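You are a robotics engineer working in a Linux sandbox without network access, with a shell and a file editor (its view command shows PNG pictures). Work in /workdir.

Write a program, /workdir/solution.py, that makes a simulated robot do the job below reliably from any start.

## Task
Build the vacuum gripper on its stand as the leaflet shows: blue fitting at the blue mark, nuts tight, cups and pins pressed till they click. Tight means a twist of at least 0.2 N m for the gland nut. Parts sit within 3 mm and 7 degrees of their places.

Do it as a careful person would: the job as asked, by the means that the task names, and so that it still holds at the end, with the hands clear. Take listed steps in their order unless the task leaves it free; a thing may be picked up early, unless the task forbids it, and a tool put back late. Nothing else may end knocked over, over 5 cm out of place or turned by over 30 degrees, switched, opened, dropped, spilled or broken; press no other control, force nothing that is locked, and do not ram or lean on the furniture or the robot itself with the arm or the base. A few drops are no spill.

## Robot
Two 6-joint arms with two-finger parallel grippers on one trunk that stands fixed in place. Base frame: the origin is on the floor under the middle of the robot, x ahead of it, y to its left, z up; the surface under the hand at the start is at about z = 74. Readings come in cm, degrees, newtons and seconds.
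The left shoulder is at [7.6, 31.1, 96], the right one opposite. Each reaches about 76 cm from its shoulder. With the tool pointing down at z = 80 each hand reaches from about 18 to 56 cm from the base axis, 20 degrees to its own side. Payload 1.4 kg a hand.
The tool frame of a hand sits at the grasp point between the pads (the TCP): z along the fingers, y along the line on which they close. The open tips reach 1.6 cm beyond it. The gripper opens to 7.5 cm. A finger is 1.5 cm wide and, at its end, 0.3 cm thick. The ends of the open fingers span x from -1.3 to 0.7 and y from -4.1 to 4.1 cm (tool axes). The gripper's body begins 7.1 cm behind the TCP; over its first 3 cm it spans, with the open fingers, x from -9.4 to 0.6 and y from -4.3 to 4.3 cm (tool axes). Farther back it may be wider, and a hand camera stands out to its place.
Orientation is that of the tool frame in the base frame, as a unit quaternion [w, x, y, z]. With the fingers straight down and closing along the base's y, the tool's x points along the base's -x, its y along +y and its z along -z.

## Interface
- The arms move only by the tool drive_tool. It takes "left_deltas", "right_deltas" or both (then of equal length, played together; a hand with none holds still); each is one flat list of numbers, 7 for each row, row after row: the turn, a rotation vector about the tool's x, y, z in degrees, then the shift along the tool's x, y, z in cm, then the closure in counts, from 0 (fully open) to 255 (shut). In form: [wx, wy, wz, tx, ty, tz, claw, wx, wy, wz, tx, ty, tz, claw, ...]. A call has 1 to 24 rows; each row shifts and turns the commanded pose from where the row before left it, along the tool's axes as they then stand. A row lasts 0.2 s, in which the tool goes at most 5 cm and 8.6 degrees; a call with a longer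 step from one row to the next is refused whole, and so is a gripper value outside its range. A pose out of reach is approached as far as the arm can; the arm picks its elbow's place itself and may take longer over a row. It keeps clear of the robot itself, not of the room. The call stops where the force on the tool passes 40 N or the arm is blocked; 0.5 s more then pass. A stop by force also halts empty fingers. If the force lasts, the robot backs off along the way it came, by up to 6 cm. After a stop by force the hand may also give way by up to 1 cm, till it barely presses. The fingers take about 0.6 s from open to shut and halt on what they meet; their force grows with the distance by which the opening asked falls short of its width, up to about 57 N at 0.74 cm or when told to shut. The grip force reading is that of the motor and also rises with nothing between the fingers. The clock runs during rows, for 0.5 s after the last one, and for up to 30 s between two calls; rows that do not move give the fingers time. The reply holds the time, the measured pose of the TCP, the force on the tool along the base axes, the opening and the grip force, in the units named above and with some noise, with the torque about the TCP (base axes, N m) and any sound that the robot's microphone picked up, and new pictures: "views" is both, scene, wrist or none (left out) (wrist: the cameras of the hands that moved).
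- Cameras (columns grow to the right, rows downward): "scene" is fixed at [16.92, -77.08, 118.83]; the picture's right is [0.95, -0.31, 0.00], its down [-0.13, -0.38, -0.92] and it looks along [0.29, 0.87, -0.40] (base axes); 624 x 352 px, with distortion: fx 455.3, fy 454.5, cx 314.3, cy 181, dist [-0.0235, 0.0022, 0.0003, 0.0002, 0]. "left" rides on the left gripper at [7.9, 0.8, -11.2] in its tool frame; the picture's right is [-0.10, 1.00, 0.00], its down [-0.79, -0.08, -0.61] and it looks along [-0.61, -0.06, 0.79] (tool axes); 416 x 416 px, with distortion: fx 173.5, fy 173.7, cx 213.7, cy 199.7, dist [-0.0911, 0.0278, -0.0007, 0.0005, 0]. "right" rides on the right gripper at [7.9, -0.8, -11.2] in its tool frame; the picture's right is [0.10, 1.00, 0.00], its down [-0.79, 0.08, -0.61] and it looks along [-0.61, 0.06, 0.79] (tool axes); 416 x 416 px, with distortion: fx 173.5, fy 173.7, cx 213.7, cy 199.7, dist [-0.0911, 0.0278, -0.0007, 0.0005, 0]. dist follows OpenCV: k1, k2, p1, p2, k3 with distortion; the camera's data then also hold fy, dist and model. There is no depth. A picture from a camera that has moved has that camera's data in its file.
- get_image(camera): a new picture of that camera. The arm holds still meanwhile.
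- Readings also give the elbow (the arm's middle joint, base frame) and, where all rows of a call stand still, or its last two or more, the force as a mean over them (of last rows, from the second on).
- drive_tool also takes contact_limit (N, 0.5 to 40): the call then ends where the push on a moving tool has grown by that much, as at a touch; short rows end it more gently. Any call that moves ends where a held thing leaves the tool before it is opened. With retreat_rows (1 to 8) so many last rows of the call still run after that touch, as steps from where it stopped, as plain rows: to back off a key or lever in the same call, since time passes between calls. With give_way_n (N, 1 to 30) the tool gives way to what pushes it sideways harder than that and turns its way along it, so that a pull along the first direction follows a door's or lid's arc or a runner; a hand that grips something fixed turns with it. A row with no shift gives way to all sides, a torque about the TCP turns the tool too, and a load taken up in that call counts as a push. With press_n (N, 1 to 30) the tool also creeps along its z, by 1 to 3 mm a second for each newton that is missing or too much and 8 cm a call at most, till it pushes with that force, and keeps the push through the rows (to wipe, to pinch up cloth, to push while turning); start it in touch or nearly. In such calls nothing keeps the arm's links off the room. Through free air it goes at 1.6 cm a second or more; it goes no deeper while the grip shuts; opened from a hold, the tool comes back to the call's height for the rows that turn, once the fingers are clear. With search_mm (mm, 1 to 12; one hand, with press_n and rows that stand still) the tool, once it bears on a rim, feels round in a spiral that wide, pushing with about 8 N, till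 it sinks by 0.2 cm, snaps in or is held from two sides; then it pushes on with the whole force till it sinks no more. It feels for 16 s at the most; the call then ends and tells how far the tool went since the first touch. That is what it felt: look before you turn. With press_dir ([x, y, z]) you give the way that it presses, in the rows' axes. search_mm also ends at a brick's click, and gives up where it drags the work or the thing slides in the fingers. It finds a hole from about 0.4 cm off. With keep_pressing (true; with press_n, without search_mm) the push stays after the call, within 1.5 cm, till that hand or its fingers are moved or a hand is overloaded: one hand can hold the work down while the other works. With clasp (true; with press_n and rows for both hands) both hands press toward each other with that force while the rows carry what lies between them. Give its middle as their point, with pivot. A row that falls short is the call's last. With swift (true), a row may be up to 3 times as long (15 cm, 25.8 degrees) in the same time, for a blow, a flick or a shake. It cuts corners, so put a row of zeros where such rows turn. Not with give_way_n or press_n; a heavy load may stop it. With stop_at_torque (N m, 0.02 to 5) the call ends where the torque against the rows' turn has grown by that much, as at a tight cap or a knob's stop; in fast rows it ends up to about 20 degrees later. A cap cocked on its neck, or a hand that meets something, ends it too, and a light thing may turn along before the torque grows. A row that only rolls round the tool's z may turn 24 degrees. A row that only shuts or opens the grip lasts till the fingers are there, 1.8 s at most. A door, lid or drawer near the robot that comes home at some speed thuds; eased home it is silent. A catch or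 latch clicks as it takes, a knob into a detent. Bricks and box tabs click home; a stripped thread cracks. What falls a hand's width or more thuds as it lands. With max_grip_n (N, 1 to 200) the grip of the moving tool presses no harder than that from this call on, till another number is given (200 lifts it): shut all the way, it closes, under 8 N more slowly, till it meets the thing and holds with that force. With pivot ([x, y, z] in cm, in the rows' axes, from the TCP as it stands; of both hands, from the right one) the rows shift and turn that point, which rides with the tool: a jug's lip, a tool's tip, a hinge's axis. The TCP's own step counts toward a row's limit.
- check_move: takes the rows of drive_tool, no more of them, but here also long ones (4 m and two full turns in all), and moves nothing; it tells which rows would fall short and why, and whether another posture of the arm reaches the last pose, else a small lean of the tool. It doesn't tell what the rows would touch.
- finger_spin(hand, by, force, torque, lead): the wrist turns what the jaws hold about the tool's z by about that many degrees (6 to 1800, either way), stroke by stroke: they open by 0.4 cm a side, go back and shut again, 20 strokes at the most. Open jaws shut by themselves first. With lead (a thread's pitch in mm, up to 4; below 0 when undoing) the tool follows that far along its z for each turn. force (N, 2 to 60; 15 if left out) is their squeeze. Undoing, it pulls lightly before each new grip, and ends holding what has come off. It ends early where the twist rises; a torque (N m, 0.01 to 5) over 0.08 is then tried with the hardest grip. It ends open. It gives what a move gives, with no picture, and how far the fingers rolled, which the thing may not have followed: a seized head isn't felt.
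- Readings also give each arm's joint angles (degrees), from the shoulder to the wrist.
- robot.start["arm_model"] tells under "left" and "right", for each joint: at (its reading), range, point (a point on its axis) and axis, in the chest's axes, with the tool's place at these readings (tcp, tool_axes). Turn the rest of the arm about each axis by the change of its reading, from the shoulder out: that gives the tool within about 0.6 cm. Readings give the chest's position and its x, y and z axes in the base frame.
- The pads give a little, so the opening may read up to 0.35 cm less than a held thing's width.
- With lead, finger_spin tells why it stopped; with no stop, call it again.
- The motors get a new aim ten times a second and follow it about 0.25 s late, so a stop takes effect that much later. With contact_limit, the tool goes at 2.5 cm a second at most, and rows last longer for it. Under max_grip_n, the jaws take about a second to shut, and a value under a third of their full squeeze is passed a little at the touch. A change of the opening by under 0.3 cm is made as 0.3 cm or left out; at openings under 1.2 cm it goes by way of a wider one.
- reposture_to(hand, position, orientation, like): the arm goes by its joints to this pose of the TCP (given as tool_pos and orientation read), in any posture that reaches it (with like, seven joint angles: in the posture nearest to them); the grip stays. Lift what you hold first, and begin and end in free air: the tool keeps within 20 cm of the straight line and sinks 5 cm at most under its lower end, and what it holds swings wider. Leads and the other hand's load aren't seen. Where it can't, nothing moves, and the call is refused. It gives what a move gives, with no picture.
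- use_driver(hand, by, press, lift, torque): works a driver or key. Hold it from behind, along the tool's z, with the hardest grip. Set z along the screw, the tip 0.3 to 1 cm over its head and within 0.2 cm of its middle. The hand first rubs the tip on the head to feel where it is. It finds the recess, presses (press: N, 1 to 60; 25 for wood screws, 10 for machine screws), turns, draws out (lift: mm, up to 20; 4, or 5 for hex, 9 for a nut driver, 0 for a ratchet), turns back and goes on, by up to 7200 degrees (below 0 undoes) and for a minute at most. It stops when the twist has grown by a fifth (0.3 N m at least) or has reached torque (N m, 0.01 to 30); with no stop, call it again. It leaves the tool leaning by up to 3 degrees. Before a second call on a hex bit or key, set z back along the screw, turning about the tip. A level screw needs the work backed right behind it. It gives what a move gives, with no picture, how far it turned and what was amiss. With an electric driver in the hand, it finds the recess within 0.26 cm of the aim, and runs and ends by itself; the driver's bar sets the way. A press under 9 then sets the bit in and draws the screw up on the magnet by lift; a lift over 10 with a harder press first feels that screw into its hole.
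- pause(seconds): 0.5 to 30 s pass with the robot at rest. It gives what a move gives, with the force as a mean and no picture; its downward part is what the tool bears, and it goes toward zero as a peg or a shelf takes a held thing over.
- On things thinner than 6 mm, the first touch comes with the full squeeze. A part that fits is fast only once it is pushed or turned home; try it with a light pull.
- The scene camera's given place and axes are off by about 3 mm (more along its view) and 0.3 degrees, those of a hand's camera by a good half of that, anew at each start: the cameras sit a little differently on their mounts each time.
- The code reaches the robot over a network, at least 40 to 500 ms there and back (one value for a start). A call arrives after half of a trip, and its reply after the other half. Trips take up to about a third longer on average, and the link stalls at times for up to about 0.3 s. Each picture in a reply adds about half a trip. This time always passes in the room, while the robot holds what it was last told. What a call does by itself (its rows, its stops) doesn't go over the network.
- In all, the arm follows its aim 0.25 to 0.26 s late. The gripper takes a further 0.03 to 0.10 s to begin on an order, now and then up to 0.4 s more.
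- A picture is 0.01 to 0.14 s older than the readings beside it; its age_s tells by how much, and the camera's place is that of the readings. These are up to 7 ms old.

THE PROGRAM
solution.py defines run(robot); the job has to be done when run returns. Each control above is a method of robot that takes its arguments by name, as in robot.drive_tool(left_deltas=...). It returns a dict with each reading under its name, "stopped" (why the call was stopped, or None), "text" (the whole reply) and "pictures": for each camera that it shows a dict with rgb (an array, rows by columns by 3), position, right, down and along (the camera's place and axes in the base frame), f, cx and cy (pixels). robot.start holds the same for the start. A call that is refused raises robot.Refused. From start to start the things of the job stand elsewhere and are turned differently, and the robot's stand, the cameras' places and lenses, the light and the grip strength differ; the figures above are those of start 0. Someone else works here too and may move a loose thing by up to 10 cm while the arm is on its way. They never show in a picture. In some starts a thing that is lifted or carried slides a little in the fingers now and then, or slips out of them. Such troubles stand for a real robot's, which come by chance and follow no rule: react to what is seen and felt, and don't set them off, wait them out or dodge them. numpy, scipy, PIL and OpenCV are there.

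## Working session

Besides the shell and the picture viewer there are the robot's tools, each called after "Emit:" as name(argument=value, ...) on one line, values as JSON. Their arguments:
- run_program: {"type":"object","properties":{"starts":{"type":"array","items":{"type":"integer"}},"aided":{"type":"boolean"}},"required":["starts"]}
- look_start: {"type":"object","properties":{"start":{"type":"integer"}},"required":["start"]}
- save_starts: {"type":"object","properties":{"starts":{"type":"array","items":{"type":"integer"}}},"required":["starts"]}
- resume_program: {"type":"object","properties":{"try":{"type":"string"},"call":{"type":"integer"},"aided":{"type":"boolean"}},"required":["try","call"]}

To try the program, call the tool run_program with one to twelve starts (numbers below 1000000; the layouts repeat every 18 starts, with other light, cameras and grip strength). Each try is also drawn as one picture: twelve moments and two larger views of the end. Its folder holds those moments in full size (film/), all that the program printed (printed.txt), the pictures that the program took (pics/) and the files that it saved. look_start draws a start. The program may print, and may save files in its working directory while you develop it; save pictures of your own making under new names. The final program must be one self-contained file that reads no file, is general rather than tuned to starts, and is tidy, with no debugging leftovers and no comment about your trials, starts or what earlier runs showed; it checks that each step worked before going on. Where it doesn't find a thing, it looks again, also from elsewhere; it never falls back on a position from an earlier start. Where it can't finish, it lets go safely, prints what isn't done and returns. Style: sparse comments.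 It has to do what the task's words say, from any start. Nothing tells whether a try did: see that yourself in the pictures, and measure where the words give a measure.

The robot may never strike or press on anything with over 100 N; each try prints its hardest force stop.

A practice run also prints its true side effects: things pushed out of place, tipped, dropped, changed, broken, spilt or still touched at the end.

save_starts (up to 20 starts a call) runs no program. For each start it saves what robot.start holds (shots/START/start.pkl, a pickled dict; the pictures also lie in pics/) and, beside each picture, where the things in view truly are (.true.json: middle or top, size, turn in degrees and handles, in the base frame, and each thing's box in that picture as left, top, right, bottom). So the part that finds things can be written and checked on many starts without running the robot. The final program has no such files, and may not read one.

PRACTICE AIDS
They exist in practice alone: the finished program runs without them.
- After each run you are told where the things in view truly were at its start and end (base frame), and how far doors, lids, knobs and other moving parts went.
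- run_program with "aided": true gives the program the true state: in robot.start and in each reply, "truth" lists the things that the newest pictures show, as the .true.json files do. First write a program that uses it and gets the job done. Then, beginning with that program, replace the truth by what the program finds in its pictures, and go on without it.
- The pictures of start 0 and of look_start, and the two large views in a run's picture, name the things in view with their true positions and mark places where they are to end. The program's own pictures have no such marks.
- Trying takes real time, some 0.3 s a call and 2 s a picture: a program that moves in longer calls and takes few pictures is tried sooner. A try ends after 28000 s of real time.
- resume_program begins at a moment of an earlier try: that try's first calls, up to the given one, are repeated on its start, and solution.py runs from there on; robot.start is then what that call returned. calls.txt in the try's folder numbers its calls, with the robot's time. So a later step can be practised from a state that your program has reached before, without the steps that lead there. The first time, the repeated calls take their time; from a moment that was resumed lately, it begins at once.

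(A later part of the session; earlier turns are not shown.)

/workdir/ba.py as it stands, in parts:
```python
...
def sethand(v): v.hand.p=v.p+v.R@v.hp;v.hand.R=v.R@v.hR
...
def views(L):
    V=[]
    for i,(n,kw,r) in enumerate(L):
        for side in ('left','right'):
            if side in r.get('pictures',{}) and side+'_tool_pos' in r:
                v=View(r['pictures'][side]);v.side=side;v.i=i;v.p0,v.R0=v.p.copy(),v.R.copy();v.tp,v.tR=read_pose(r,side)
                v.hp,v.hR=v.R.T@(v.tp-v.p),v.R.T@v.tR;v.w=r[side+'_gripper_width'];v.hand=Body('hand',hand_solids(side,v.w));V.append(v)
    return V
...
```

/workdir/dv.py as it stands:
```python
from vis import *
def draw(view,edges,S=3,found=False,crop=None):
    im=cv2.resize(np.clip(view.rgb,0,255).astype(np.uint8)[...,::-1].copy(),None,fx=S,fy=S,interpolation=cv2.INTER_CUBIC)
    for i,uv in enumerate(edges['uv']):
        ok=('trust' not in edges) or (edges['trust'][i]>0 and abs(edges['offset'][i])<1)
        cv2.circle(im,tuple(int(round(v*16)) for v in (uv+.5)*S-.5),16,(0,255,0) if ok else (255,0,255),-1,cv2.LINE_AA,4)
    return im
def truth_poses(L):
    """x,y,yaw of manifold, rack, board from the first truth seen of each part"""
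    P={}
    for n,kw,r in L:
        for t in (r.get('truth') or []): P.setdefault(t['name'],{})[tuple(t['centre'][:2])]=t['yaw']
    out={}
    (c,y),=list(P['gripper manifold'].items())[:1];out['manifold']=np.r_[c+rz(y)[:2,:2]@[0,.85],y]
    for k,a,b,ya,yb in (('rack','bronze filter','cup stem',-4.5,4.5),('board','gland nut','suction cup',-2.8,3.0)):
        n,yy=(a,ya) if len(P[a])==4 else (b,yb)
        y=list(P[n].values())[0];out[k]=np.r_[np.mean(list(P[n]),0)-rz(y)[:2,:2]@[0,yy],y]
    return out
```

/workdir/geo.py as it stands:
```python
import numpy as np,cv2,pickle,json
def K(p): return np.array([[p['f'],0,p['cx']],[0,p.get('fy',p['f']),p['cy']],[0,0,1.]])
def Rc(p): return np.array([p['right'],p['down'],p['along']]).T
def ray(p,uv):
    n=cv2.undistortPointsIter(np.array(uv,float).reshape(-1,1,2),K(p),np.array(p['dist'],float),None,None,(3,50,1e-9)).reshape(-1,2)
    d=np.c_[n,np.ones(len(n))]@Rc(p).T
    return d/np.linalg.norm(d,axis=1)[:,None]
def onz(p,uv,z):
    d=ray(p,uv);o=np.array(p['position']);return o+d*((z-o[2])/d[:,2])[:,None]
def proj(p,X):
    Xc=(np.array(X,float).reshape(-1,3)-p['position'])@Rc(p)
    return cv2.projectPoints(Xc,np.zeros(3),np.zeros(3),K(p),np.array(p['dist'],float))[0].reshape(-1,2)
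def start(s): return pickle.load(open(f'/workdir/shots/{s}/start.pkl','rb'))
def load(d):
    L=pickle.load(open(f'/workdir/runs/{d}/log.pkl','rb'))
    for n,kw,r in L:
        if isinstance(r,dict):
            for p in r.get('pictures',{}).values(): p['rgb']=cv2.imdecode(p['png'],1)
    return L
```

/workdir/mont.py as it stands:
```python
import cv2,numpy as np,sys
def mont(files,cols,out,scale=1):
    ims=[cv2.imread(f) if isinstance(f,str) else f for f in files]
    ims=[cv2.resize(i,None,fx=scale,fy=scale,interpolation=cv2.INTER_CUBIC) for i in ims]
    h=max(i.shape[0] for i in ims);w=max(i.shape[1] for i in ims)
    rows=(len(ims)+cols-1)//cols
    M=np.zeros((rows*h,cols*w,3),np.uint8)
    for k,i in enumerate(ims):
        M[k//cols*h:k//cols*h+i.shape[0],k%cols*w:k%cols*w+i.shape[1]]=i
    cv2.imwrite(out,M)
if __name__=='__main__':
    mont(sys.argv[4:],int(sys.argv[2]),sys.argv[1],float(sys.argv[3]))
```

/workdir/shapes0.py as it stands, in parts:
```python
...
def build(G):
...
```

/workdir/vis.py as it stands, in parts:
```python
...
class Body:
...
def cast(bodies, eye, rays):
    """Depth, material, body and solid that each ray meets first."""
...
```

Emit:
run_program(starts=[19,20,21,22,27,28,29,30,32,33,34,35], aided=true)

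```text
start 19: the program ran to its end; ended at 29 s after 11 calls; force stops 0; side effects: none; picture: runs/006_start19/film.png
truly, at the start (base frame, cm): gripper manifold middle [24.5, 8.9, 75.5], turned 98.0 degrees; bronze filter middle [27.3, 36.1, 76.4], turned -61.0 degrees; cup stem middle [35.2, 40.4, 77.3], turned -61.0 degrees; bronze filter middle [29.2, 32.5, 76.4], turned -61.0 degrees; cup stem middle [37.1, 36.8, 77.3], turned -61.0 degrees; bronze filter middle [31.1, 29.0, 76.4], turned -61.0 degrees; cup stem middle [39.0, 33.3, 77.3], turned -61.0 degrees; bronze filter middle [33.0, 25.5, 76.4], turned -61.0 degrees; cup stem middle [40.9, 29.8, 77.3], turned -61.0 degrees; gland nut middle [22.6, -9.7, 75.5], turned -83.0 degrees; suction cup middle [28.3, -9.1, 75.8], turned -83.0 degrees; gland nut middle [23.1, -14.5, 75.5], turned -83.0 degrees; suction cup middle [28.9, -13.8, 75.8], turned -83.0 degrees; gland nut middle [23.6, -19.3, 75.5], turned -83.0 degrees; suction cup middle [29.4, -18.6, 75.8], turned -83.0 degrees; gland nut middle [24.2, -24.0, 75.5], turned -83.0 degrees
truly, at the end (base frame, cm): gripper manifold middle [24.5, 8.9, 75.5], turned 98.0 degrees; bronze filter middle [27.3, 36.1, 76.4], turned -61.0 degrees; cup stem middle [35.2, 40.4, 77.3], turned -61.0 degrees; bronze filter middle [29.2, 32.5, 76.4], turned -61.0 degrees; cup stem middle [37.1, 36.8, 77.3], turned -61.0 degrees; bronze filter middle [31.1, 29.0, 76.4], turned -61.0 degrees; cup stem middle [39.0, 33.3, 77.3], turned -61.0 degrees; bronze filter middle [33.0, 25.5, 76.4], turned -61.0 degrees; cup stem middle [40.9, 29.8, 77.3], turned -61.0 degrees; gland nut middle [22.6, -9.7, 75.5], turned -83.0 degrees; suction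 cup middle [28.3, -9.1, 75.8], turned -83.0 degrees; gland nut middle [23.1, -14.5, 75.5], turned -83.0 degrees; suction cup middle [28.9, -13.8, 75.8], turned -83.0 degrees; gland nut middle [23.6, -19.3, 75.5], turned -83.0 degrees; suction cup middle [29.4, -18.6, 75.8], turned -83.0 degrees; gland nut middle [24.2, -24.0, 75.5], turned -83.0 degrees

start 20: the program ran to its end; ended at 28 s after 11 calls; force stops 0; side effects: none; picture: runs/006_start20/film.png
truly, at the start (base frame, cm): gripper manifold middle [50.8, -15.8, 75.5], turned -91.0 degrees; bronze filter middle [22.8, 30.8, 76.4], turned -98.0 degrees; cup stem middle [31.7, 29.5, 77.3], turned -98.0 degrees; bronze filter middle [22.3, 26.8, 76.4], turned -98.0 degrees; cup stem middle [31.2, 25.5, 77.3], turned -98.0 degrees; bronze filter middle [21.7, 22.8, 76.4], turned -98.0 degrees; cup stem middle [30.6, 21.6, 77.3], turned -98.0 degrees; bronze filter middle [21.2, 18.9, 76.4], turned -98.0 degrees; cup stem middle [30.1, 17.6, 77.3], turned -98.0 degrees; gland nut middle [30.0, -11.5, 75.5], turned -93.0 degrees; suction cup middle [35.8, -11.8, 75.8], turned -93.0 degrees; gland nut middle [29.7, -16.3, 75.5], turned -93.0 degrees; suction cup middle [35.5, -16.6, 75.8], turned -93.0 degrees; gland nut middle [29.4, -21.1, 75.5], turned -93.0 degrees; suction cup middle [35.2, -21.4, 75.8], turned -93.0 degrees; gland nut middle [29.2, -25.8, 75.5], turned -93.0 degrees
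truly, at the end (base frame, cm): gripper manifold middle [50.8, -15.8, 75.5], turned -91.0 degrees; bronze filter middle [22.8, 30.8, 76.4], turned -98.0 degrees; cup stem middle [31.7, 29.5, 77.3], turned -98.0 degrees; bronze filter middle [22.3, 26.8, 76.4], turned -98.0 degrees; cup stem middle [31.2, 25.5, 77.3], turned -98.0 degrees; cup stem middle [30.6, 21.6, 77.3], turned -98.0 degrees; cup stem middle [30.1, 17.6, 77.3], turned -98.0 degrees; gland nut middle [30.0, -11.5, 75.5], turned -93.0 degrees; suction cup middle [35.8, -11.8, 75.8], turned -93.0 degrees; gland nut middle [29.7, -16.3, 75.5], turned -93.0 degrees; suction cup middle [35.5, -16.6, 75.8], turned -93.0 degrees; gland nut middle [29.4, -21.1, 75.5], turned -93.0 degrees; suction cup middle [35.2, -21.4, 75.8], turned -93.0 degrees; gland nut middle [29.2, -25.8, 75.5], turned -93.0 degrees; suction cup middle [34.9, -26.2, 75.8], turned -93.0 degrees; centring pin middle [26.7, 26.2, 77.1], turned -98.0 degrees

start 21: the program ran to its end; ended at 26 s after 11 calls; force stops 0; side effects: none; picture: runs/006_start21/film.png
truly, at the start (base frame, cm): gripper manifold middle [32.0, 3.7, 75.5], turned 48.0 degrees; bronze filter middle [37.5, 32.1, 76.4], turned -105.0 degrees; cup stem middle [46.2, 29.7, 77.3], turned -105.0 degrees; bronze filter middle [36.5, 28.2, 76.4], turned -105.0 degrees; cup stem middle [45.1, 25.9, 77.3], turned -105.0 degrees; bronze filter middle [35.4, 24.3, 76.4], turned -105.0 degrees; cup stem middle [44.1, 22.0, 77.3], turned -105.0 degrees; bronze filter middle [34.4, 20.5, 76.4], turned -105.0 degrees; cup stem middle [43.1, 18.1, 77.3], turned -105.0 degrees; gland nut middle [51.7, -23.0, 75.5], turned -94.0 degrees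; suction cup middle [57.5, -23.4, 75.8], turned -94.0 degrees; gland nut middle [51.4, -27.8, 75.5], turned -94.0 degrees; suction cup middle [57.1, -28.2, 75.8], turned -94.0 degrees; gland nut middle [51.0, -32.6, 75.5], turned -94.0 degrees; suction cup middle [56.8, -33.0, 75.8], turned -94.0 degrees; gland nut middle [50.6, -37.3, 75.5], turned -94.0 degrees
truly, at the end (base frame, cm): gripper manifold middle [32.0, 3.7, 75.5], turned 48.0 degrees; bronze filter middle [37.5, 32.1, 76.4], turned -105.0 degrees; cup stem middle [46.2, 29.7, 77.3], turned -105.0 degrees; bronze filter middle [36.5, 28.2, 76.4], turned -105.0 degrees; cup stem middle [45.1, 25.9, 77.3], turned -105.0 degrees; bronze filter middle [35.4, 24.3, 76.4], turned -105.0 degrees; cup stem middle [44.1, 22.0, 77.3], turned -105.0 degrees; bronze filter middle [34.4, 20.5, 76.4], turned -105.0 degrees; cup stem middle [43.1, 18.1, 77.3], turned -105.0 degrees; gland nut middle [51.7, -23.0, 75.5], turned -94.0 degrees; suction cup middle [57.5, -23.4, 75.8], turned -94.0 degrees; gland nut middle [51.4, -27.8, 75.5], turned -94.0 degrees; suction cup middle [57.1, -28.2, 75.8], turned -94.0 degrees; gland nut middle [51.0, -32.6, 75.5], turned -94.0 degrees; suction cup middle [56.8, -33.0, 75.8], turned -94.0 degrees; gland nut middle [50.6, -37.3, 75.5], turned -94.0 degrees

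start 22: the program ran to its end; ended at 31 s after 11 calls; force stops 0; side effects: none; picture: runs/006_start22/film.png
truly, at the start (base frame, cm): gripper manifold middle [23.7, 8.6, 75.5], turned 85.0 degrees; bronze filter middle [22.4, 36.5, 76.4], turned -91.0 degrees; cup stem middle [31.4, 36.4, 77.3], turned -91.0 degrees; bronze filter middle [22.3, 32.5, 76.4], turned -91.0 degrees; cup stem middle [31.3, 32.4, 77.3], turned -91.0 degrees; bronze filter middle [22.3, 28.5, 76.4], turned -91.0 degrees; cup stem middle [31.3, 28.4, 77.3], turned -91.0 degrees; bronze filter middle [22.3, 24.5, 76.4], turned -91.0 degrees; cup stem middle [31.3, 24.4, 77.3], turned -91.0 degrees; gland nut middle [40.1, -13.6, 75.5], turned -97.0 degrees; suction cup middle [45.8, -14.3, 75.8], turned -97.0 degrees; gland nut middle [39.5, -18.3, 75.5], turned -97.0 degrees; suction cup middle [45.2, -19.0, 75.8], turned -97.0 degrees; gland nut middle [38.9, -23.1, 75.5], turned -97.0 degrees; suction cup middle [44.6, -23.8, 75.8], turned -97.0 degrees; gland nut middle [38.3, -27.8, 75.5], turned -97.0 degrees
truly, at the end (base frame, cm): gripper manifold middle [23.7, 8.6, 75.5], turned 85.0 degrees; cup stem middle [31.4, 36.4, 77.3], turned -91.0 degrees; cup stem middle [31.3, 32.4, 77.3], turned -91.0 degrees; cup stem middle [31.3, 28.4, 77.3], turned -91.0 degrees; cup stem middle [31.3, 24.4, 77.3], turned -91.0 degrees; gland nut middle [40.1, -13.6, 75.5], turned -97.0 degrees; suction cup middle [45.8, -14.3, 75.8], turned -97.0 degrees; gland nut middle [39.5, -18.3, 75.5], turned -97.0 degrees; suction cup middle [45.2, -19.0, 75.8], turned -97.0 degrees; gland nut middle [38.9, -23.1, 75.5], turned -97.0 degrees; suction cup middle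 [44.6, -23.8, 75.8], turned -97.0 degrees; gland nut middle [38.3, -27.8, 75.5], turned -97.0 degrees; suction cup middle [44.0, -28.6, 75.8], turned -97.0 degrees; centring pin middle [26.8, 28.4, 77.1], turned -91.0 degrees; stem rack middle [26.8, 30.4, 74.9], turned -91.0 degrees; cup board middle [42.0, -21.0, 74.7], turned -97.0 degrees

start 27: the program ran to its end; ended at 30 s after 11 calls; force stops 0; side effects: none; picture: runs/006_start27/film.png
truly, at the start (base frame, cm): gripper manifold middle [31.3, 8.5, 75.5], turned -59.0 degrees; bronze filter middle [33.9, 42.5, 76.4], turned -123.0 degrees; cup stem middle [41.5, 37.6, 77.3], turned -123.0 degrees; bronze filter middle [31.7, 39.1, 76.4], turned -123.0 degrees; cup stem middle [39.3, 34.2, 77.3], turned -123.0 degrees; bronze filter middle [29.6, 35.7, 76.4], turned -123.0 degrees; cup stem middle [37.1, 30.8, 77.3], turned -123.0 degrees; bronze filter middle [27.4, 32.4, 76.4], turned -123.0 degrees; cup stem middle [34.9, 27.5, 77.3], turned -123.0 degrees; gland nut middle [28.0, -15.0, 75.5], turned -58.0 degrees; suction cup middle [32.9, -11.9, 75.8], turned -58.0 degrees; gland nut middle [30.5, -19.1, 75.5], turned -58.0 degrees; suction cup middle [35.4, -16.0, 75.8], turned -58.0 degrees; gland nut middle [33.1, -23.2, 75.5], turned -58.0 degrees; suction cup middle [38.0, -20.1, 75.8], turned -58.0 degrees; gland nut middle [35.6, -27.2, 75.5], turned -58.0 degrees
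truly, at the end (base frame, cm): gripper manifold middle [31.3, 8.5, 75.5], turned -59.0 degrees; bronze filter middle [33.9, 42.5, 76.4], turned -123.0 degrees; cup stem middle [41.5, 37.6, 77.3], turned -123.0 degrees; bronze filter middle [31.7, 39.1, 76.4], turned -123.0 degrees; cup stem middle [39.3, 34.2, 77.3], turned -123.0 degrees; bronze filter middle [29.6, 35.7, 76.4], turned -123.0 degrees; cup stem middle [37.1, 30.8, 77.3], turned -123.0 degrees; bronze filter middle [27.4, 32.4, 76.4], turned -123.0 degrees; cup stem middle [34.9, 27.5, 77.3], turned -123.0 degrees; gland nut middle [28.0, -15.0, 75.5], turned -58.0 degrees; suction cup middle [32.9, -11.9, 75.8], turned -58.0 degrees; gland nut middle [30.5, -19.1, 75.5], turned -58.0 degrees; suction cup middle [35.4, -16.0, 75.8], turned -58.0 degrees; gland nut middle [33.1, -23.2, 75.5], turned -58.0 degrees; suction cup middle [38.0, -20.1, 75.8], turned -58.0 degrees; gland nut middle [35.6, -27.2, 75.5], turned -58.0 degrees

start 28: the program ran to its end; ended at 26 s after 11 calls; force stops 0; side effects: none; picture: runs/006_start28/film.png
truly, at the start (base frame, cm): gripper manifold middle [59.4, 11.3, 75.5], turned -87.0 degrees; bronze filter middle [30.5, 25.1, 76.4], turned -54.0 degrees; cup stem middle [37.8, 30.4, 77.3], turned -54.0 degrees; bronze filter middle [32.9, 21.9, 76.4], turned -54.0 degrees; cup stem middle [40.2, 27.2, 77.3], turned -54.0 degrees; bronze filter middle [35.2, 18.6, 76.4], turned -54.0 degrees; cup stem middle [42.5, 23.9, 77.3], turned -54.0 degrees; bronze filter middle [37.6, 15.4, 76.4], turned -54.0 degrees; cup stem middle [44.9, 20.7, 77.3], turned -54.0 degrees; gland nut middle [34.1, -13.2, 75.5], turned -69.0 degrees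; suction cup middle [39.5, -11.1, 75.8], turned -69.0 degrees; gland nut middle [35.9, -17.7, 75.5], turned -69.0 degrees; suction cup middle [41.3, -15.5, 75.8], turned -69.0 degrees; gland nut middle [37.7, -22.1, 75.5], turned -69.0 degrees; suction cup middle [43.0, -20.0, 75.8], turned -69.0 degrees; gland nut middle [39.4, -26.6, 75.5], turned -69.0 degrees
truly, at the end (base frame, cm): gripper manifold middle [59.4, 11.3, 75.5], turned -87.0 degrees; bronze filter middle [30.5, 25.1, 76.4], turned -54.0 degrees; cup stem middle [37.8, 30.4, 77.3], turned -54.0 degrees; bronze filter middle [32.9, 21.9, 76.4], turned -54.0 degrees; cup stem middle [40.2, 27.2, 77.3], turned -54.0 degrees; bronze filter middle [35.2, 18.6, 76.4], turned -54.0 degrees; cup stem middle [42.5, 23.9, 77.3], turned -54.0 degrees; bronze filter middle [37.6, 15.4, 76.4], turned -54.0 degrees; cup stem middle [44.9, 20.7, 77.3], turned -54.0 degrees; gland nut middle [34.1, -13.2, 75.5], turned -69.0 degrees; suction cup middle [39.5, -11.1, 75.8], turned -69.0 degrees; gland nut middle [35.9, -17.7, 75.5], turned -69.0 degrees; suction cup middle [41.3, -15.5, 75.8], turned -69.0 degrees; gland nut middle [37.7, -22.1, 75.5], turned -69.0 degrees; suction cup middle [43.0, -20.0, 75.8], turned -69.0 degrees; gland nut middle [39.4, -26.6, 75.5], turned -69.0 degrees

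start 29: the program ran to its end; ended at 24 s after 11 calls; force stops 0; side effects: none; picture: runs/006_start29/film.png
truly, at the start (base frame, cm): gripper manifold middle [29.3, 17.0, 75.5], turned -70.0 degrees; bronze filter middle [49.4, 28.5, 76.4], turned -119.0 degrees; cup stem middle [57.3, 24.1, 77.3], turned -119.0 degrees; bronze filter middle [47.5, 25.0, 76.4], turned -119.0 degrees; cup stem middle [55.4, 20.6, 77.3], turned -119.0 degrees; bronze filter middle [45.6, 21.5, 76.4], turned -119.0 degrees; cup stem middle [53.4, 17.1, 77.3], turned -119.0 degrees; bronze filter middle [43.6, 18.0, 76.4], turned -119.0 degrees; cup stem middle [51.5, 13.6, 77.3], turned -119.0 degrees; gland nut middle [32.2, -20.0, 75.5], turned -71.0 degrees; suction cup middle [37.7, -18.1, 75.8], turned -71.0 degrees; gland nut middle [33.7, -24.5, 75.5], turned -71.0 degrees; suction cup middle [39.2, -22.6, 75.8], turned -71.0 degrees; gland nut middle [35.3, -29.0, 75.5], turned -71.0 degrees; suction cup middle [40.8, -27.2, 75.8], turned -71.0 degrees; gland nut middle [36.8, -33.6, 75.5], turned -71.0 degrees
truly, at the end (base frame, cm): gripper manifold middle [29.3, 17.0, 75.5], turned -70.0 degrees; bronze filter middle [49.4, 28.5, 76.4], turned -119.0 degrees; cup stem middle [57.3, 24.1, 77.3], turned -119.0 degrees; bronze filter middle [47.5, 25.0, 76.4], turned -119.0 degrees; cup stem middle [55.4, 20.6, 77.3], turned -119.0 degrees; bronze filter middle [45.6, 21.5, 76.4], turned -119.0 degrees; cup stem middle [53.4, 17.1, 77.3], turned -119.0 degrees; bronze filter middle [43.6, 18.0, 76.4], turned -119.0 degrees; cup stem middle [51.5, 13.6, 77.3], turned -119.0 degrees; gland nut middle [32.2, -20.0, 75.5], turned -71.0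 degrees; suction cup middle [37.7, -18.1, 75.8], turned -71.0 degrees; gland nut middle [33.7, -24.5, 75.5], turned -71.0 degrees; suction cup middle [39.2, -22.6, 75.8], turned -71.0 degrees; gland nut middle [35.3, -29.0, 75.5], turned -71.0 degrees; suction cup middle [40.8, -27.2, 75.8], turned -71.0 degrees; gland nut middle [36.8, -33.6, 75.5], turned -71.0 degrees

start 30: the program ran to its end; ended at 28 s after 11 calls; force stops 0; side effects: none; picture: runs/006_start30/film.png
truly, at the start (base frame, cm): gripper manifold middle [37.0, -5.0, 75.6], turned 69.0 degrees; bronze filter middle [43.9, 31.8, 76.4], turned -93.0 degrees; cup stem middle [52.9, 31.3, 77.3], turned -93.0 degrees; bronze filter middle [43.6, 27.9, 76.4], turned -93.0 degrees; cup stem middle [52.6, 27.3, 77.3], turned -93.0 degrees; bronze filter middle [43.4, 23.9, 76.4], turned -93.0 degrees; cup stem middle [52.4, 23.3, 77.3], turned -93.0 degrees; bronze filter middle [43.2, 19.9, 76.4], turned -93.0 degrees; cup stem middle [52.2, 19.4, 77.3], turned -93.0 degrees; gland nut middle [39.1, -21.1, 75.5], turned -112.0 degrees; suction cup middle [44.5, -23.3, 75.8], turned -112.0 degrees; gland nut middle [37.3, -25.6, 75.5], turned -112.0 degrees; suction cup middle [42.7, -27.7, 75.8], turned -112.0 degrees; gland nut middle [35.5, -30.0, 75.5], turned -112.0 degrees; suction cup middle [40.9, -32.2, 75.8], turned -112.0 degrees; gland nut middle [33.7, -34.5, 75.5], turned -112.0 degrees
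truly, at the end (base frame, cm): gripper manifold middle [37.0, -5.0, 75.6], turned 69.0 degrees; bronze filter middle [43.9, 31.8, 76.4], turned -93.0 degrees; cup stem middle [52.9, 31.3, 77.3], turned -93.0 degrees; bronze filter middle [43.6, 27.9, 76.4], turned -93.0 degrees; cup stem middle [52.6, 27.3, 77.3], turned -93.0 degrees; bronze filter middle [43.4, 23.9, 76.4], turned -93.0 degrees; cup stem middle [52.4, 23.3, 77.3], turned -93.0 degrees; bronze filter middle [43.2, 19.9, 76.4], turned -93.0 degrees; cup stem middle [52.2, 19.4, 77.3], turned -93.0 degrees; gland nut middle [39.1, -21.1, 75.5], turned -112.0 degrees; suction cup middle [44.5, -23.3, 75.8], turned -112.0 degrees; gland nut middle [37.3, -25.6, 75.5], turned -112.0 degrees; suction cup middle [42.7, -27.7, 75.8], turned -112.0 degrees; gland nut middle [35.5, -30.0, 75.5], turned -112.0 degrees; suction cup middle [40.9, -32.2, 75.8], turned -112.0 degrees; gland nut middle [33.7, -34.5, 75.5], turned -112.0 degrees

start 32: the program ran to its end; ended at 25 s after 11 calls; force stops 0; side effects: none; picture: runs/006_start32/film.png
truly, at the start (base frame, cm): gripper manifold middle [41.5, 14.5, 75.5], turned 129.0 degrees; cup stem middle [55.8, 44.7, 77.3], turned -54.0 degrees; cup stem middle [58.2, 41.5, 77.3], turned -54.0 degrees; cup stem middle [60.5, 38.3, 77.3], turned -54.0 degrees; cup stem middle [62.9, 35.1, 77.3], turned -54.0 degrees; gland nut middle [41.5, -11.2, 75.5], turned -101.0 degrees; suction cup middle [47.2, -12.3, 75.8], turned -101.0 degrees; gland nut middle [40.5, -15.9, 75.5], turned -101.0 degrees; suction cup middle [46.2, -17.0, 75.8], turned -101.0 degrees; gland nut middle [39.6, -20.6, 75.5], turned -101.0 degrees;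 suction cup middle [45.3, -21.7, 75.8], turned -101.0 degrees; gland nut middle [38.6, -25.3, 75.5], turned -101.0 degrees; suction cup middle [44.3, -26.4, 75.8], turned -101.0 degrees; centring pin middle [54.5, 38.8, 77.1], turned -54.0 degrees; centring pin middle [56.9, 35.6, 77.1], turned -54.0 degrees; white plug middle [35.3, 60.4, 74.6], turned 177.0 degrees
truly, at the end (base frame, cm): gripper manifold middle [41.5, 14.5, 75.5], turned 129.0 degrees; bronze filter middle [48.5, 39.4, 76.4], turned -54.0 degrees; cup stem middle [55.8, 44.7, 77.3], turned -54.0 degrees; bronze filter middle [50.9, 36.2, 76.4], turned -54.0 degrees; cup stem middle [58.2, 41.5, 77.3], turned -54.0 degrees; bronze filter middle [53.3, 32.9, 76.4], turned -54.0 degrees; cup stem middle [60.5, 38.3, 77.3], turned -54.0 degrees; bronze filter middle [55.7, 29.7, 76.4], turned -54.0 degrees; cup stem middle [62.9, 35.1, 77.3], turned -54.0 degrees; gland nut middle [41.5, -11.2, 75.5], turned -101.0 degrees; suction cup middle [47.2, -12.3, 75.8], turned -101.0 degrees; gland nut middle [40.5, -15.9, 75.5], turned -101.0 degrees; suction cup middle [46.2, -17.0, 75.8], turned -101.0 degrees; gland nut middle [39.6, -20.6, 75.5], turned -101.0 degrees; suction cup middle [45.3, -21.7, 75.8], turned -101.0 degrees; gland nut middle [38.6, -25.3, 75.5], turned -101.0 degrees

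start 33: the program ran to its end; ended at 23 s after 11 calls; force stops 0; side effects: none; picture: runs/006_start33/film.png
truly, at the start (base frame, cm): gripper manifold middle [60.6, 12.2, 75.5], turned 93.0 degrees; cup stem middle [49.4, 45.4, 77.3], turned -98.0 degrees; cup stem middle [48.8, 41.4, 77.3], turned -98.0 degrees; cup stem middle [48.3, 37.5, 77.3], turned -98.0 degrees; cup stem middle [47.7, 33.5, 77.3], turned -98.0 degrees; gland nut middle [35.4, -6.8, 75.5], turned -62.0 degrees; suction cup middle [40.5, -4.1, 75.8], turned -62.0 degrees; gland nut middle [37.6, -11.0, 75.5], turned -62.0 degrees; suction cup middle [42.8, -8.3, 75.8], turned -62.0 degrees; gland nut middle [39.9, -15.3, 75.5], turned -62.0 degrees; suction cup middle [45.0, -12.6, 75.8], turned -62.0 degrees; gland nut middle [42.1, -19.5, 75.5], turned -62.0 degrees; suction cup middle [47.3, -16.8, 75.8], turned -62.0 degrees; centring pin middle [44.4, 42.1, 77.1], turned -98.0 degrees; centring pin middle [43.8, 38.1, 77.1], turned -98.0 degrees; white plug middle [30.3, 65.4, 74.6], turned 177.0 degrees
truly, at the end (base frame, cm): gripper manifold middle [60.6, 12.2, 75.5], turned 93.0 degrees; bronze filter middle [40.4, 46.6, 76.4], turned -98.0 degrees; cup stem middle [49.4, 45.4, 77.3], turned -98.0 degrees; bronze filter middle [39.9, 42.7, 76.4], turned -98.0 degrees; cup stem middle [48.8, 41.4, 77.3], turned -98.0 degrees; bronze filter middle [39.4, 38.7, 76.4], turned -98.0 degrees; cup stem middle [48.3, 37.5, 77.3], turned -98.0 degrees; bronze filter middle [38.8, 34.7, 76.4], turned -98.0 degrees; cup stem middle [47.7, 33.5, 77.3], turned -98.0 degrees; gland nut middle [35.4, -6.8, 75.5], turned -62.0 degrees; suction cup middle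 [40.5, -4.1, 75.8], turned -62.0 degrees; gland nut middle [37.6, -11.0, 75.5], turned -62.0 degrees; suction cup middle [42.8, -8.3, 75.8], turned -62.0 degrees; gland nut middle [39.9, -15.3, 75.5], turned -62.0 degrees; suction cup middle [45.0, -12.6, 75.8], turned -62.0 degrees; gland nut middle [42.1, -19.5, 75.5], turned -62.0 degrees

start 34: the program ran to its end; ended at 29 s after 11 calls; force stops 0; side effects: none; picture: runs/006_start34/film.png
truly, at the start (base frame, cm): gripper manifold middle [40.9, 8.8, 75.5], turned -101.0 degrees; bronze filter middle [43.7, 45.3, 76.4], turned -74.0 degrees; cup stem middle [52.4, 47.8, 77.3], turned -74.0 degrees; bronze filter middle [44.8, 41.4, 76.4], turned -74.0 degrees; cup stem middle [53.5, 44.0, 77.3], turned -74.0 degrees; bronze filter middle [46.0, 37.6, 76.4], turned -74.0 degrees; cup stem middle [54.6, 40.1, 77.3], turned -74.0 degrees; bronze filter middle [47.1, 33.8, 76.4], turned -74.0 degrees; cup stem middle [55.7, 36.3, 77.3], turned -74.0 degrees; gland nut middle [36.3, -9.1, 75.5], turned -85.0 degrees; suction cup middle [42.0, -8.6, 75.8], turned -85.0 degrees; gland nut middle [36.7, -13.9, 75.5], turned -85.0 degrees; suction cup middle [42.4, -13.4, 75.8], turned -85.0 degrees; gland nut middle [37.1, -18.6, 75.5], turned -85.0 degrees; suction cup middle [42.9, -18.1, 75.8], turned -85.0 degrees; gland nut middle [37.5, -23.4, 75.5], turned -85.0 degrees
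truly, at the end (base frame, cm): gripper manifold middle [40.9, 8.8, 75.5], turned -101.0 degrees; bronze filter middle [43.7, 45.3, 76.4], turned -74.0 degrees; cup stem middle [52.4, 47.8, 77.3], turned -74.0 degrees; bronze filter middle [44.8, 41.4, 76.4], turned -74.0 degrees; cup stem middle [53.5, 44.0, 77.3], turned -74.0 degrees; bronze filter middle [46.0, 37.6, 76.4], turned -74.0 degrees; cup stem middle [54.6, 40.1, 77.3], turned -74.0 degrees; bronze filter middle [47.1, 33.8, 76.4], turned -74.0 degrees; cup stem middle [55.7, 36.3, 77.3], turned -74.0 degrees; gland nut middle [36.3, -9.1, 75.5], turned -85.0 degrees; suction cup middle [42.0, -8.6, 75.8], turned -85.0 degrees; gland nut middle [36.7, -13.9, 75.5], turned -85.0 degrees; suction cup middle [42.4, -13.4, 75.8], turned -85.0 degrees; gland nut middle [37.1, -18.6, 75.5], turned -85.0 degrees; suction cup middle [42.9, -18.1, 75.8], turned -85.0 degrees; gland nut middle [37.5, -23.4, 75.5], turned -85.0 degrees

start 35: the program ran to its end; ended at 27 s after 11 calls; force stops 0; side effects: none; picture: runs/006_start35/film.png
truly, at the start (base frame, cm): gripper manifold middle [26.2, -1.6, 75.5], turned 46.0 degrees; bronze filter middle [38.7, 24.8, 76.4], turned -89.0 degrees; cup stem middle [47.7, 25.0, 77.3], turned -89.0 degrees; bronze filter middle [38.8, 20.8, 76.4], turned -89.0 degrees; cup stem middle [47.8, 21.0, 77.3], turned -89.0 degrees; bronze filter middle [38.9, 16.8, 76.4], turned -89.0 degrees; cup stem middle [47.9, 17.0, 77.3], turned -89.0 degrees; bronze filter middle [39.0, 12.8, 76.4], turned -89.0 degrees; cup stem middle [48.0, 13.0, 77.3], turned -89.0 degrees; gland nut middle [34.6, -26.2, 75.5], turned -108.0 degrees; suction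 cup middle [40.1, -28.0, 75.8], turned -108.0 degrees; gland nut middle [33.1, -30.8, 75.5], turned -108.0 degrees; suction cup middle [38.6, -32.6, 75.8], turned -108.0 degrees; gland nut middle [31.6, -35.4, 75.5], turned -108.0 degrees; suction cup middle [37.1, -37.2, 75.8], turned -108.0 degrees; gland nut middle [30.1, -39.9, 75.5], turned -108.0 degrees
truly, at the end (base frame, cm): gripper manifold middle [26.2, -1.6, 75.5], turned 46.0 degrees; bronze filter middle [38.7, 24.8, 76.4], turned -89.0 degrees; cup stem middle [47.7, 25.0, 77.3], turned -89.0 degrees; bronze filter middle [38.8, 20.8, 76.4], turned -89.0 degrees; cup stem middle [47.8, 21.0, 77.3], turned -89.0 degrees; bronze filter middle [38.9, 16.8, 76.4], turned -89.0 degrees; cup stem middle [47.9, 17.0, 77.3], turned -89.0 degrees; bronze filter middle [39.0, 12.8, 76.4], turned -89.0 degrees; cup stem middle [48.0, 13.0, 77.3], turned -89.0 degrees; gland nut middle [34.6, -26.2, 75.5], turned -108.0 degrees; suction cup middle [40.1, -28.0, 75.8], turned -108.0 degrees; gland nut middle [33.1, -30.8, 75.5], turned -108.0 degrees; suction cup middle [38.6, -32.6, 75.8], turned -108.0 degrees; gland nut middle [31.6, -35.4, 75.5], turned -108.0 degrees; suction cup middle [37.1, -37.2, 75.8], turned -108.0 degrees; gland nut middle [30.1, -39.9, 75.5], turned -108.0 degrees
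```

```bash
cd /workdir && python - <<'E'
import cv2,glob
from mont import mont
ims=[]
for s,idx in ((20,(0,5,6)),(28,(1,2,6)),(32,(1,2,3)),(33,(2,3,5))):
    f=sorted(glob.glob(f'runs/006_start{s}/pics/*.png'))[3:]
    ims+=[cv2.imread(f[i])[::-1,::-1][130:].copy() for i in idx]
mont(ims,4,'v/a.png',1.0)
E
```

```text
(no output)
```

View /workdir/v/a.png

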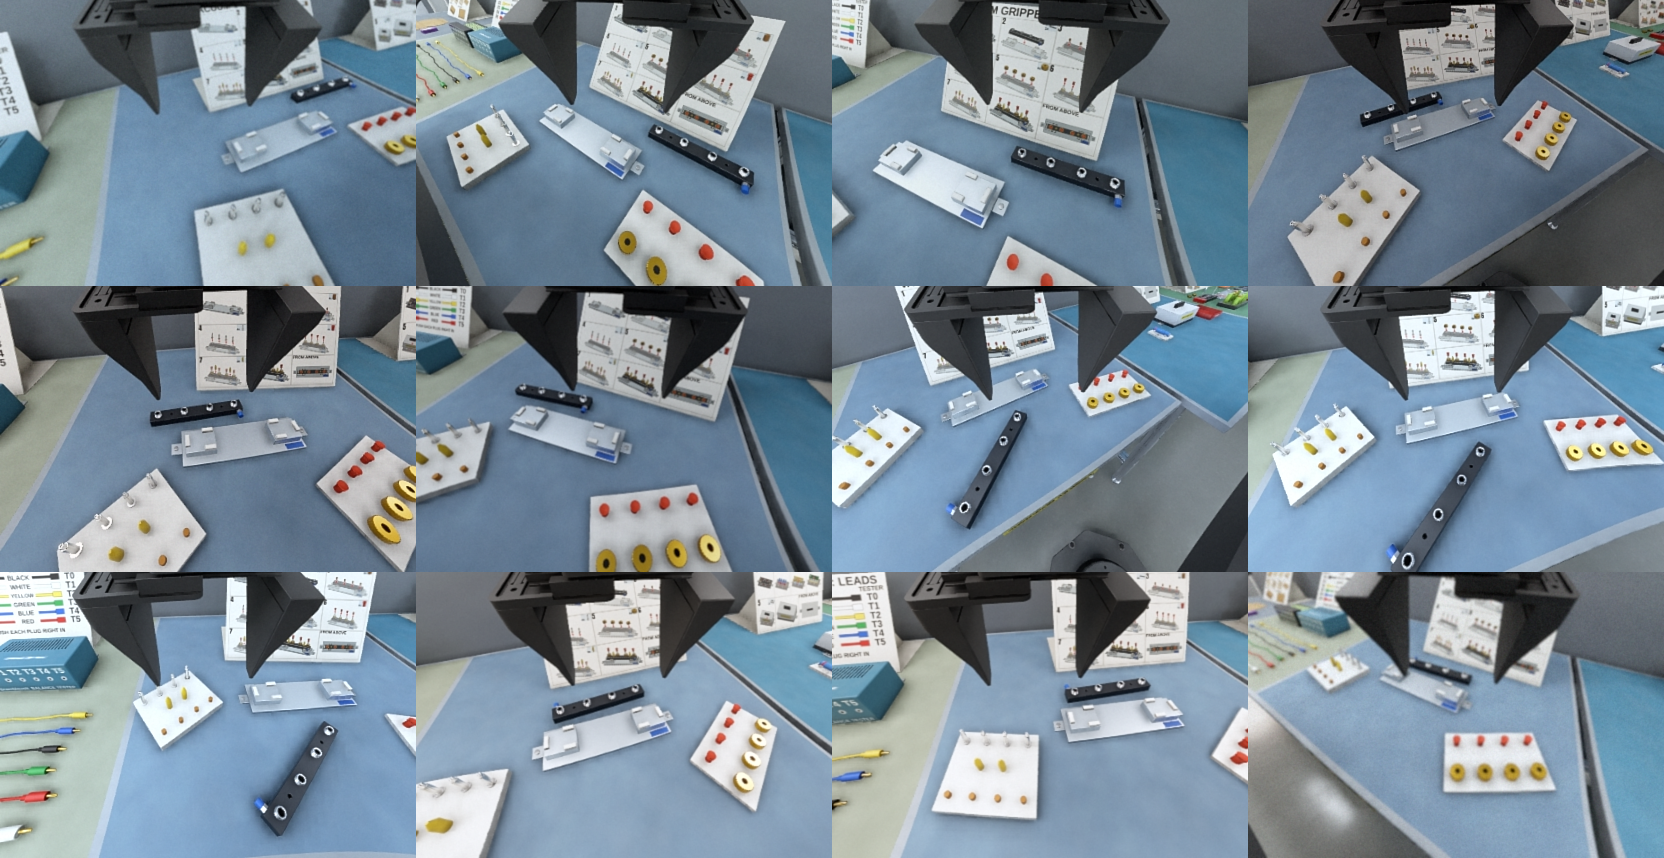

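```bash
cd /workdir && export OMP_NUM_THREADS=1 && cat > colstat.py <<'E'
from ba import *
import collections
G,D=pickle.load(open('ba1.pkl','rb'));S=build(G);C=collections.defaultdict(list)
for d in D:
    V=views(geo.load(d));bodies=[Body(k,S[k],p,R) for k,(p,R) in D[d][0].items()]
    for v,f in list(zip(V,D[d][1]))[::2]:
        if f[0]<.7: continue
        _,v.p,v.R,_=f;sethand(v)
        uv=np.stack(np.meshgrid(np.arange(0,416,2),np.arange(0,260,2)),-1)
        rays=v.rays(uv);dep,m,_,_=cast(bodies+[v.hand],v.p,rays);X=v.p+rays*dep[:,None]
        near=np.min([np.linalg.norm(X-b.p,axis=1) for b in bodies],0)<13
        m=np.where(near,m,-1).reshape(uv.shape[:2]);L=np.log(v.rgb[:260:2,::2]+10)
        F=np.stack([L.mean(-1),L[...,0]-L[...,2],L[...,0]-L[...,1]],-1)
        if (m==0).sum()<100: continue
        ref=np.median(F[m==0],0);C['ref'].append(ref[None])
        for i,n in enumerate(MATERIALS):
            k=cv2.erode((m==i).astype(np.uint8),np.ones((3,3)))>0
            if k.any(): C[n].append((F[k]-ref)[::max(1,k.sum()//60)])
for n,v in C.items():
    v=np.vstack(v);print(n,len(v),*np.percentile(v,[1,10,50,90,99],axis=0).T)
E
python colstat.py
```

```text
ref 91 [4.6  4.72 4.96 5.15 5.23] [-0.46 -0.45 -0.38 -0.34 -0.33] [-0.26 -0.25 -0.22 -0.21 -0.2 ]
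mat 5552 [-0.62 -0.22  0.    0.13  0.32] [-0.08 -0.04 -0.    0.03  0.29] [-0.06 -0.03 -0.    0.02  0.16]
white 5878 [-0.4   0.12  0.43  0.58  0.76] [0.03 0.27 0.34 0.37 0.41] [0.02 0.15 0.19 0.2  0.23]
alu 5632 [-0.39 -0.08  0.3   0.52  0.72] [-0.36  0.11  0.23  0.31  0.39] [-0.09  0.07  0.13  0.17  0.22]
bar 4790 [-2.01 -1.53 -0.79 -0.27 -0.01] [-0.29 -0.15  0.17  0.24  0.28] [-0.17 -0.07  0.11  0.15  0.18]
chrome 2074 [-1.5  -0.26  0.19  0.46  0.68] [0.04 0.21 0.31 0.37 0.42] [0.02 0.12 0.17 0.2  0.22]
brass 2425 [-0.96 -0.73 -0.4  -0.04  0.48] [0.51 1.27 1.72 2.06 2.36] [0.21 0.35 0.4  0.46 0.5 ]
hole 1206 [-2.65 -2.46 -1.98 -1.33 -0.98] [-0.02  0.14  0.29  0.8   1.98] [-0.04  0.07  0.18  0.37  0.64]
pin 982 [-0.57 -0.4  -0.18 -0.03  0.12] [1.26 1.41 1.62 1.87 1.99] [0.29 0.3  0.33 0.36 0.39]
red 1951 [-1.35 -1.04 -0.64 -0.37 -0.15] [1.38 1.52 1.74 1.99 2.26] [1.01 1.11 1.25 1.42 1.58]
blue 2043 [-1.35 -0.68 -0.31  0.12  0.59] [-1.28 -1.01 -0.38  0.16  0.28] [-0.65 -0.5  -0.1   0.1   0.16]
bronze 788 [-0.77 -0.52 -0.21 -0.04  0.08] [0.97 1.15 1.31 1.52 1.69] [0.44 0.48 0.52 0.58 0.63]
hand 3096 [-1.54 -1.3  -1.   -0.62 -0.02] [0.02 0.12 0.24 0.32 0.37] [-0.01  0.06  0.13  0.18  0.22]
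```

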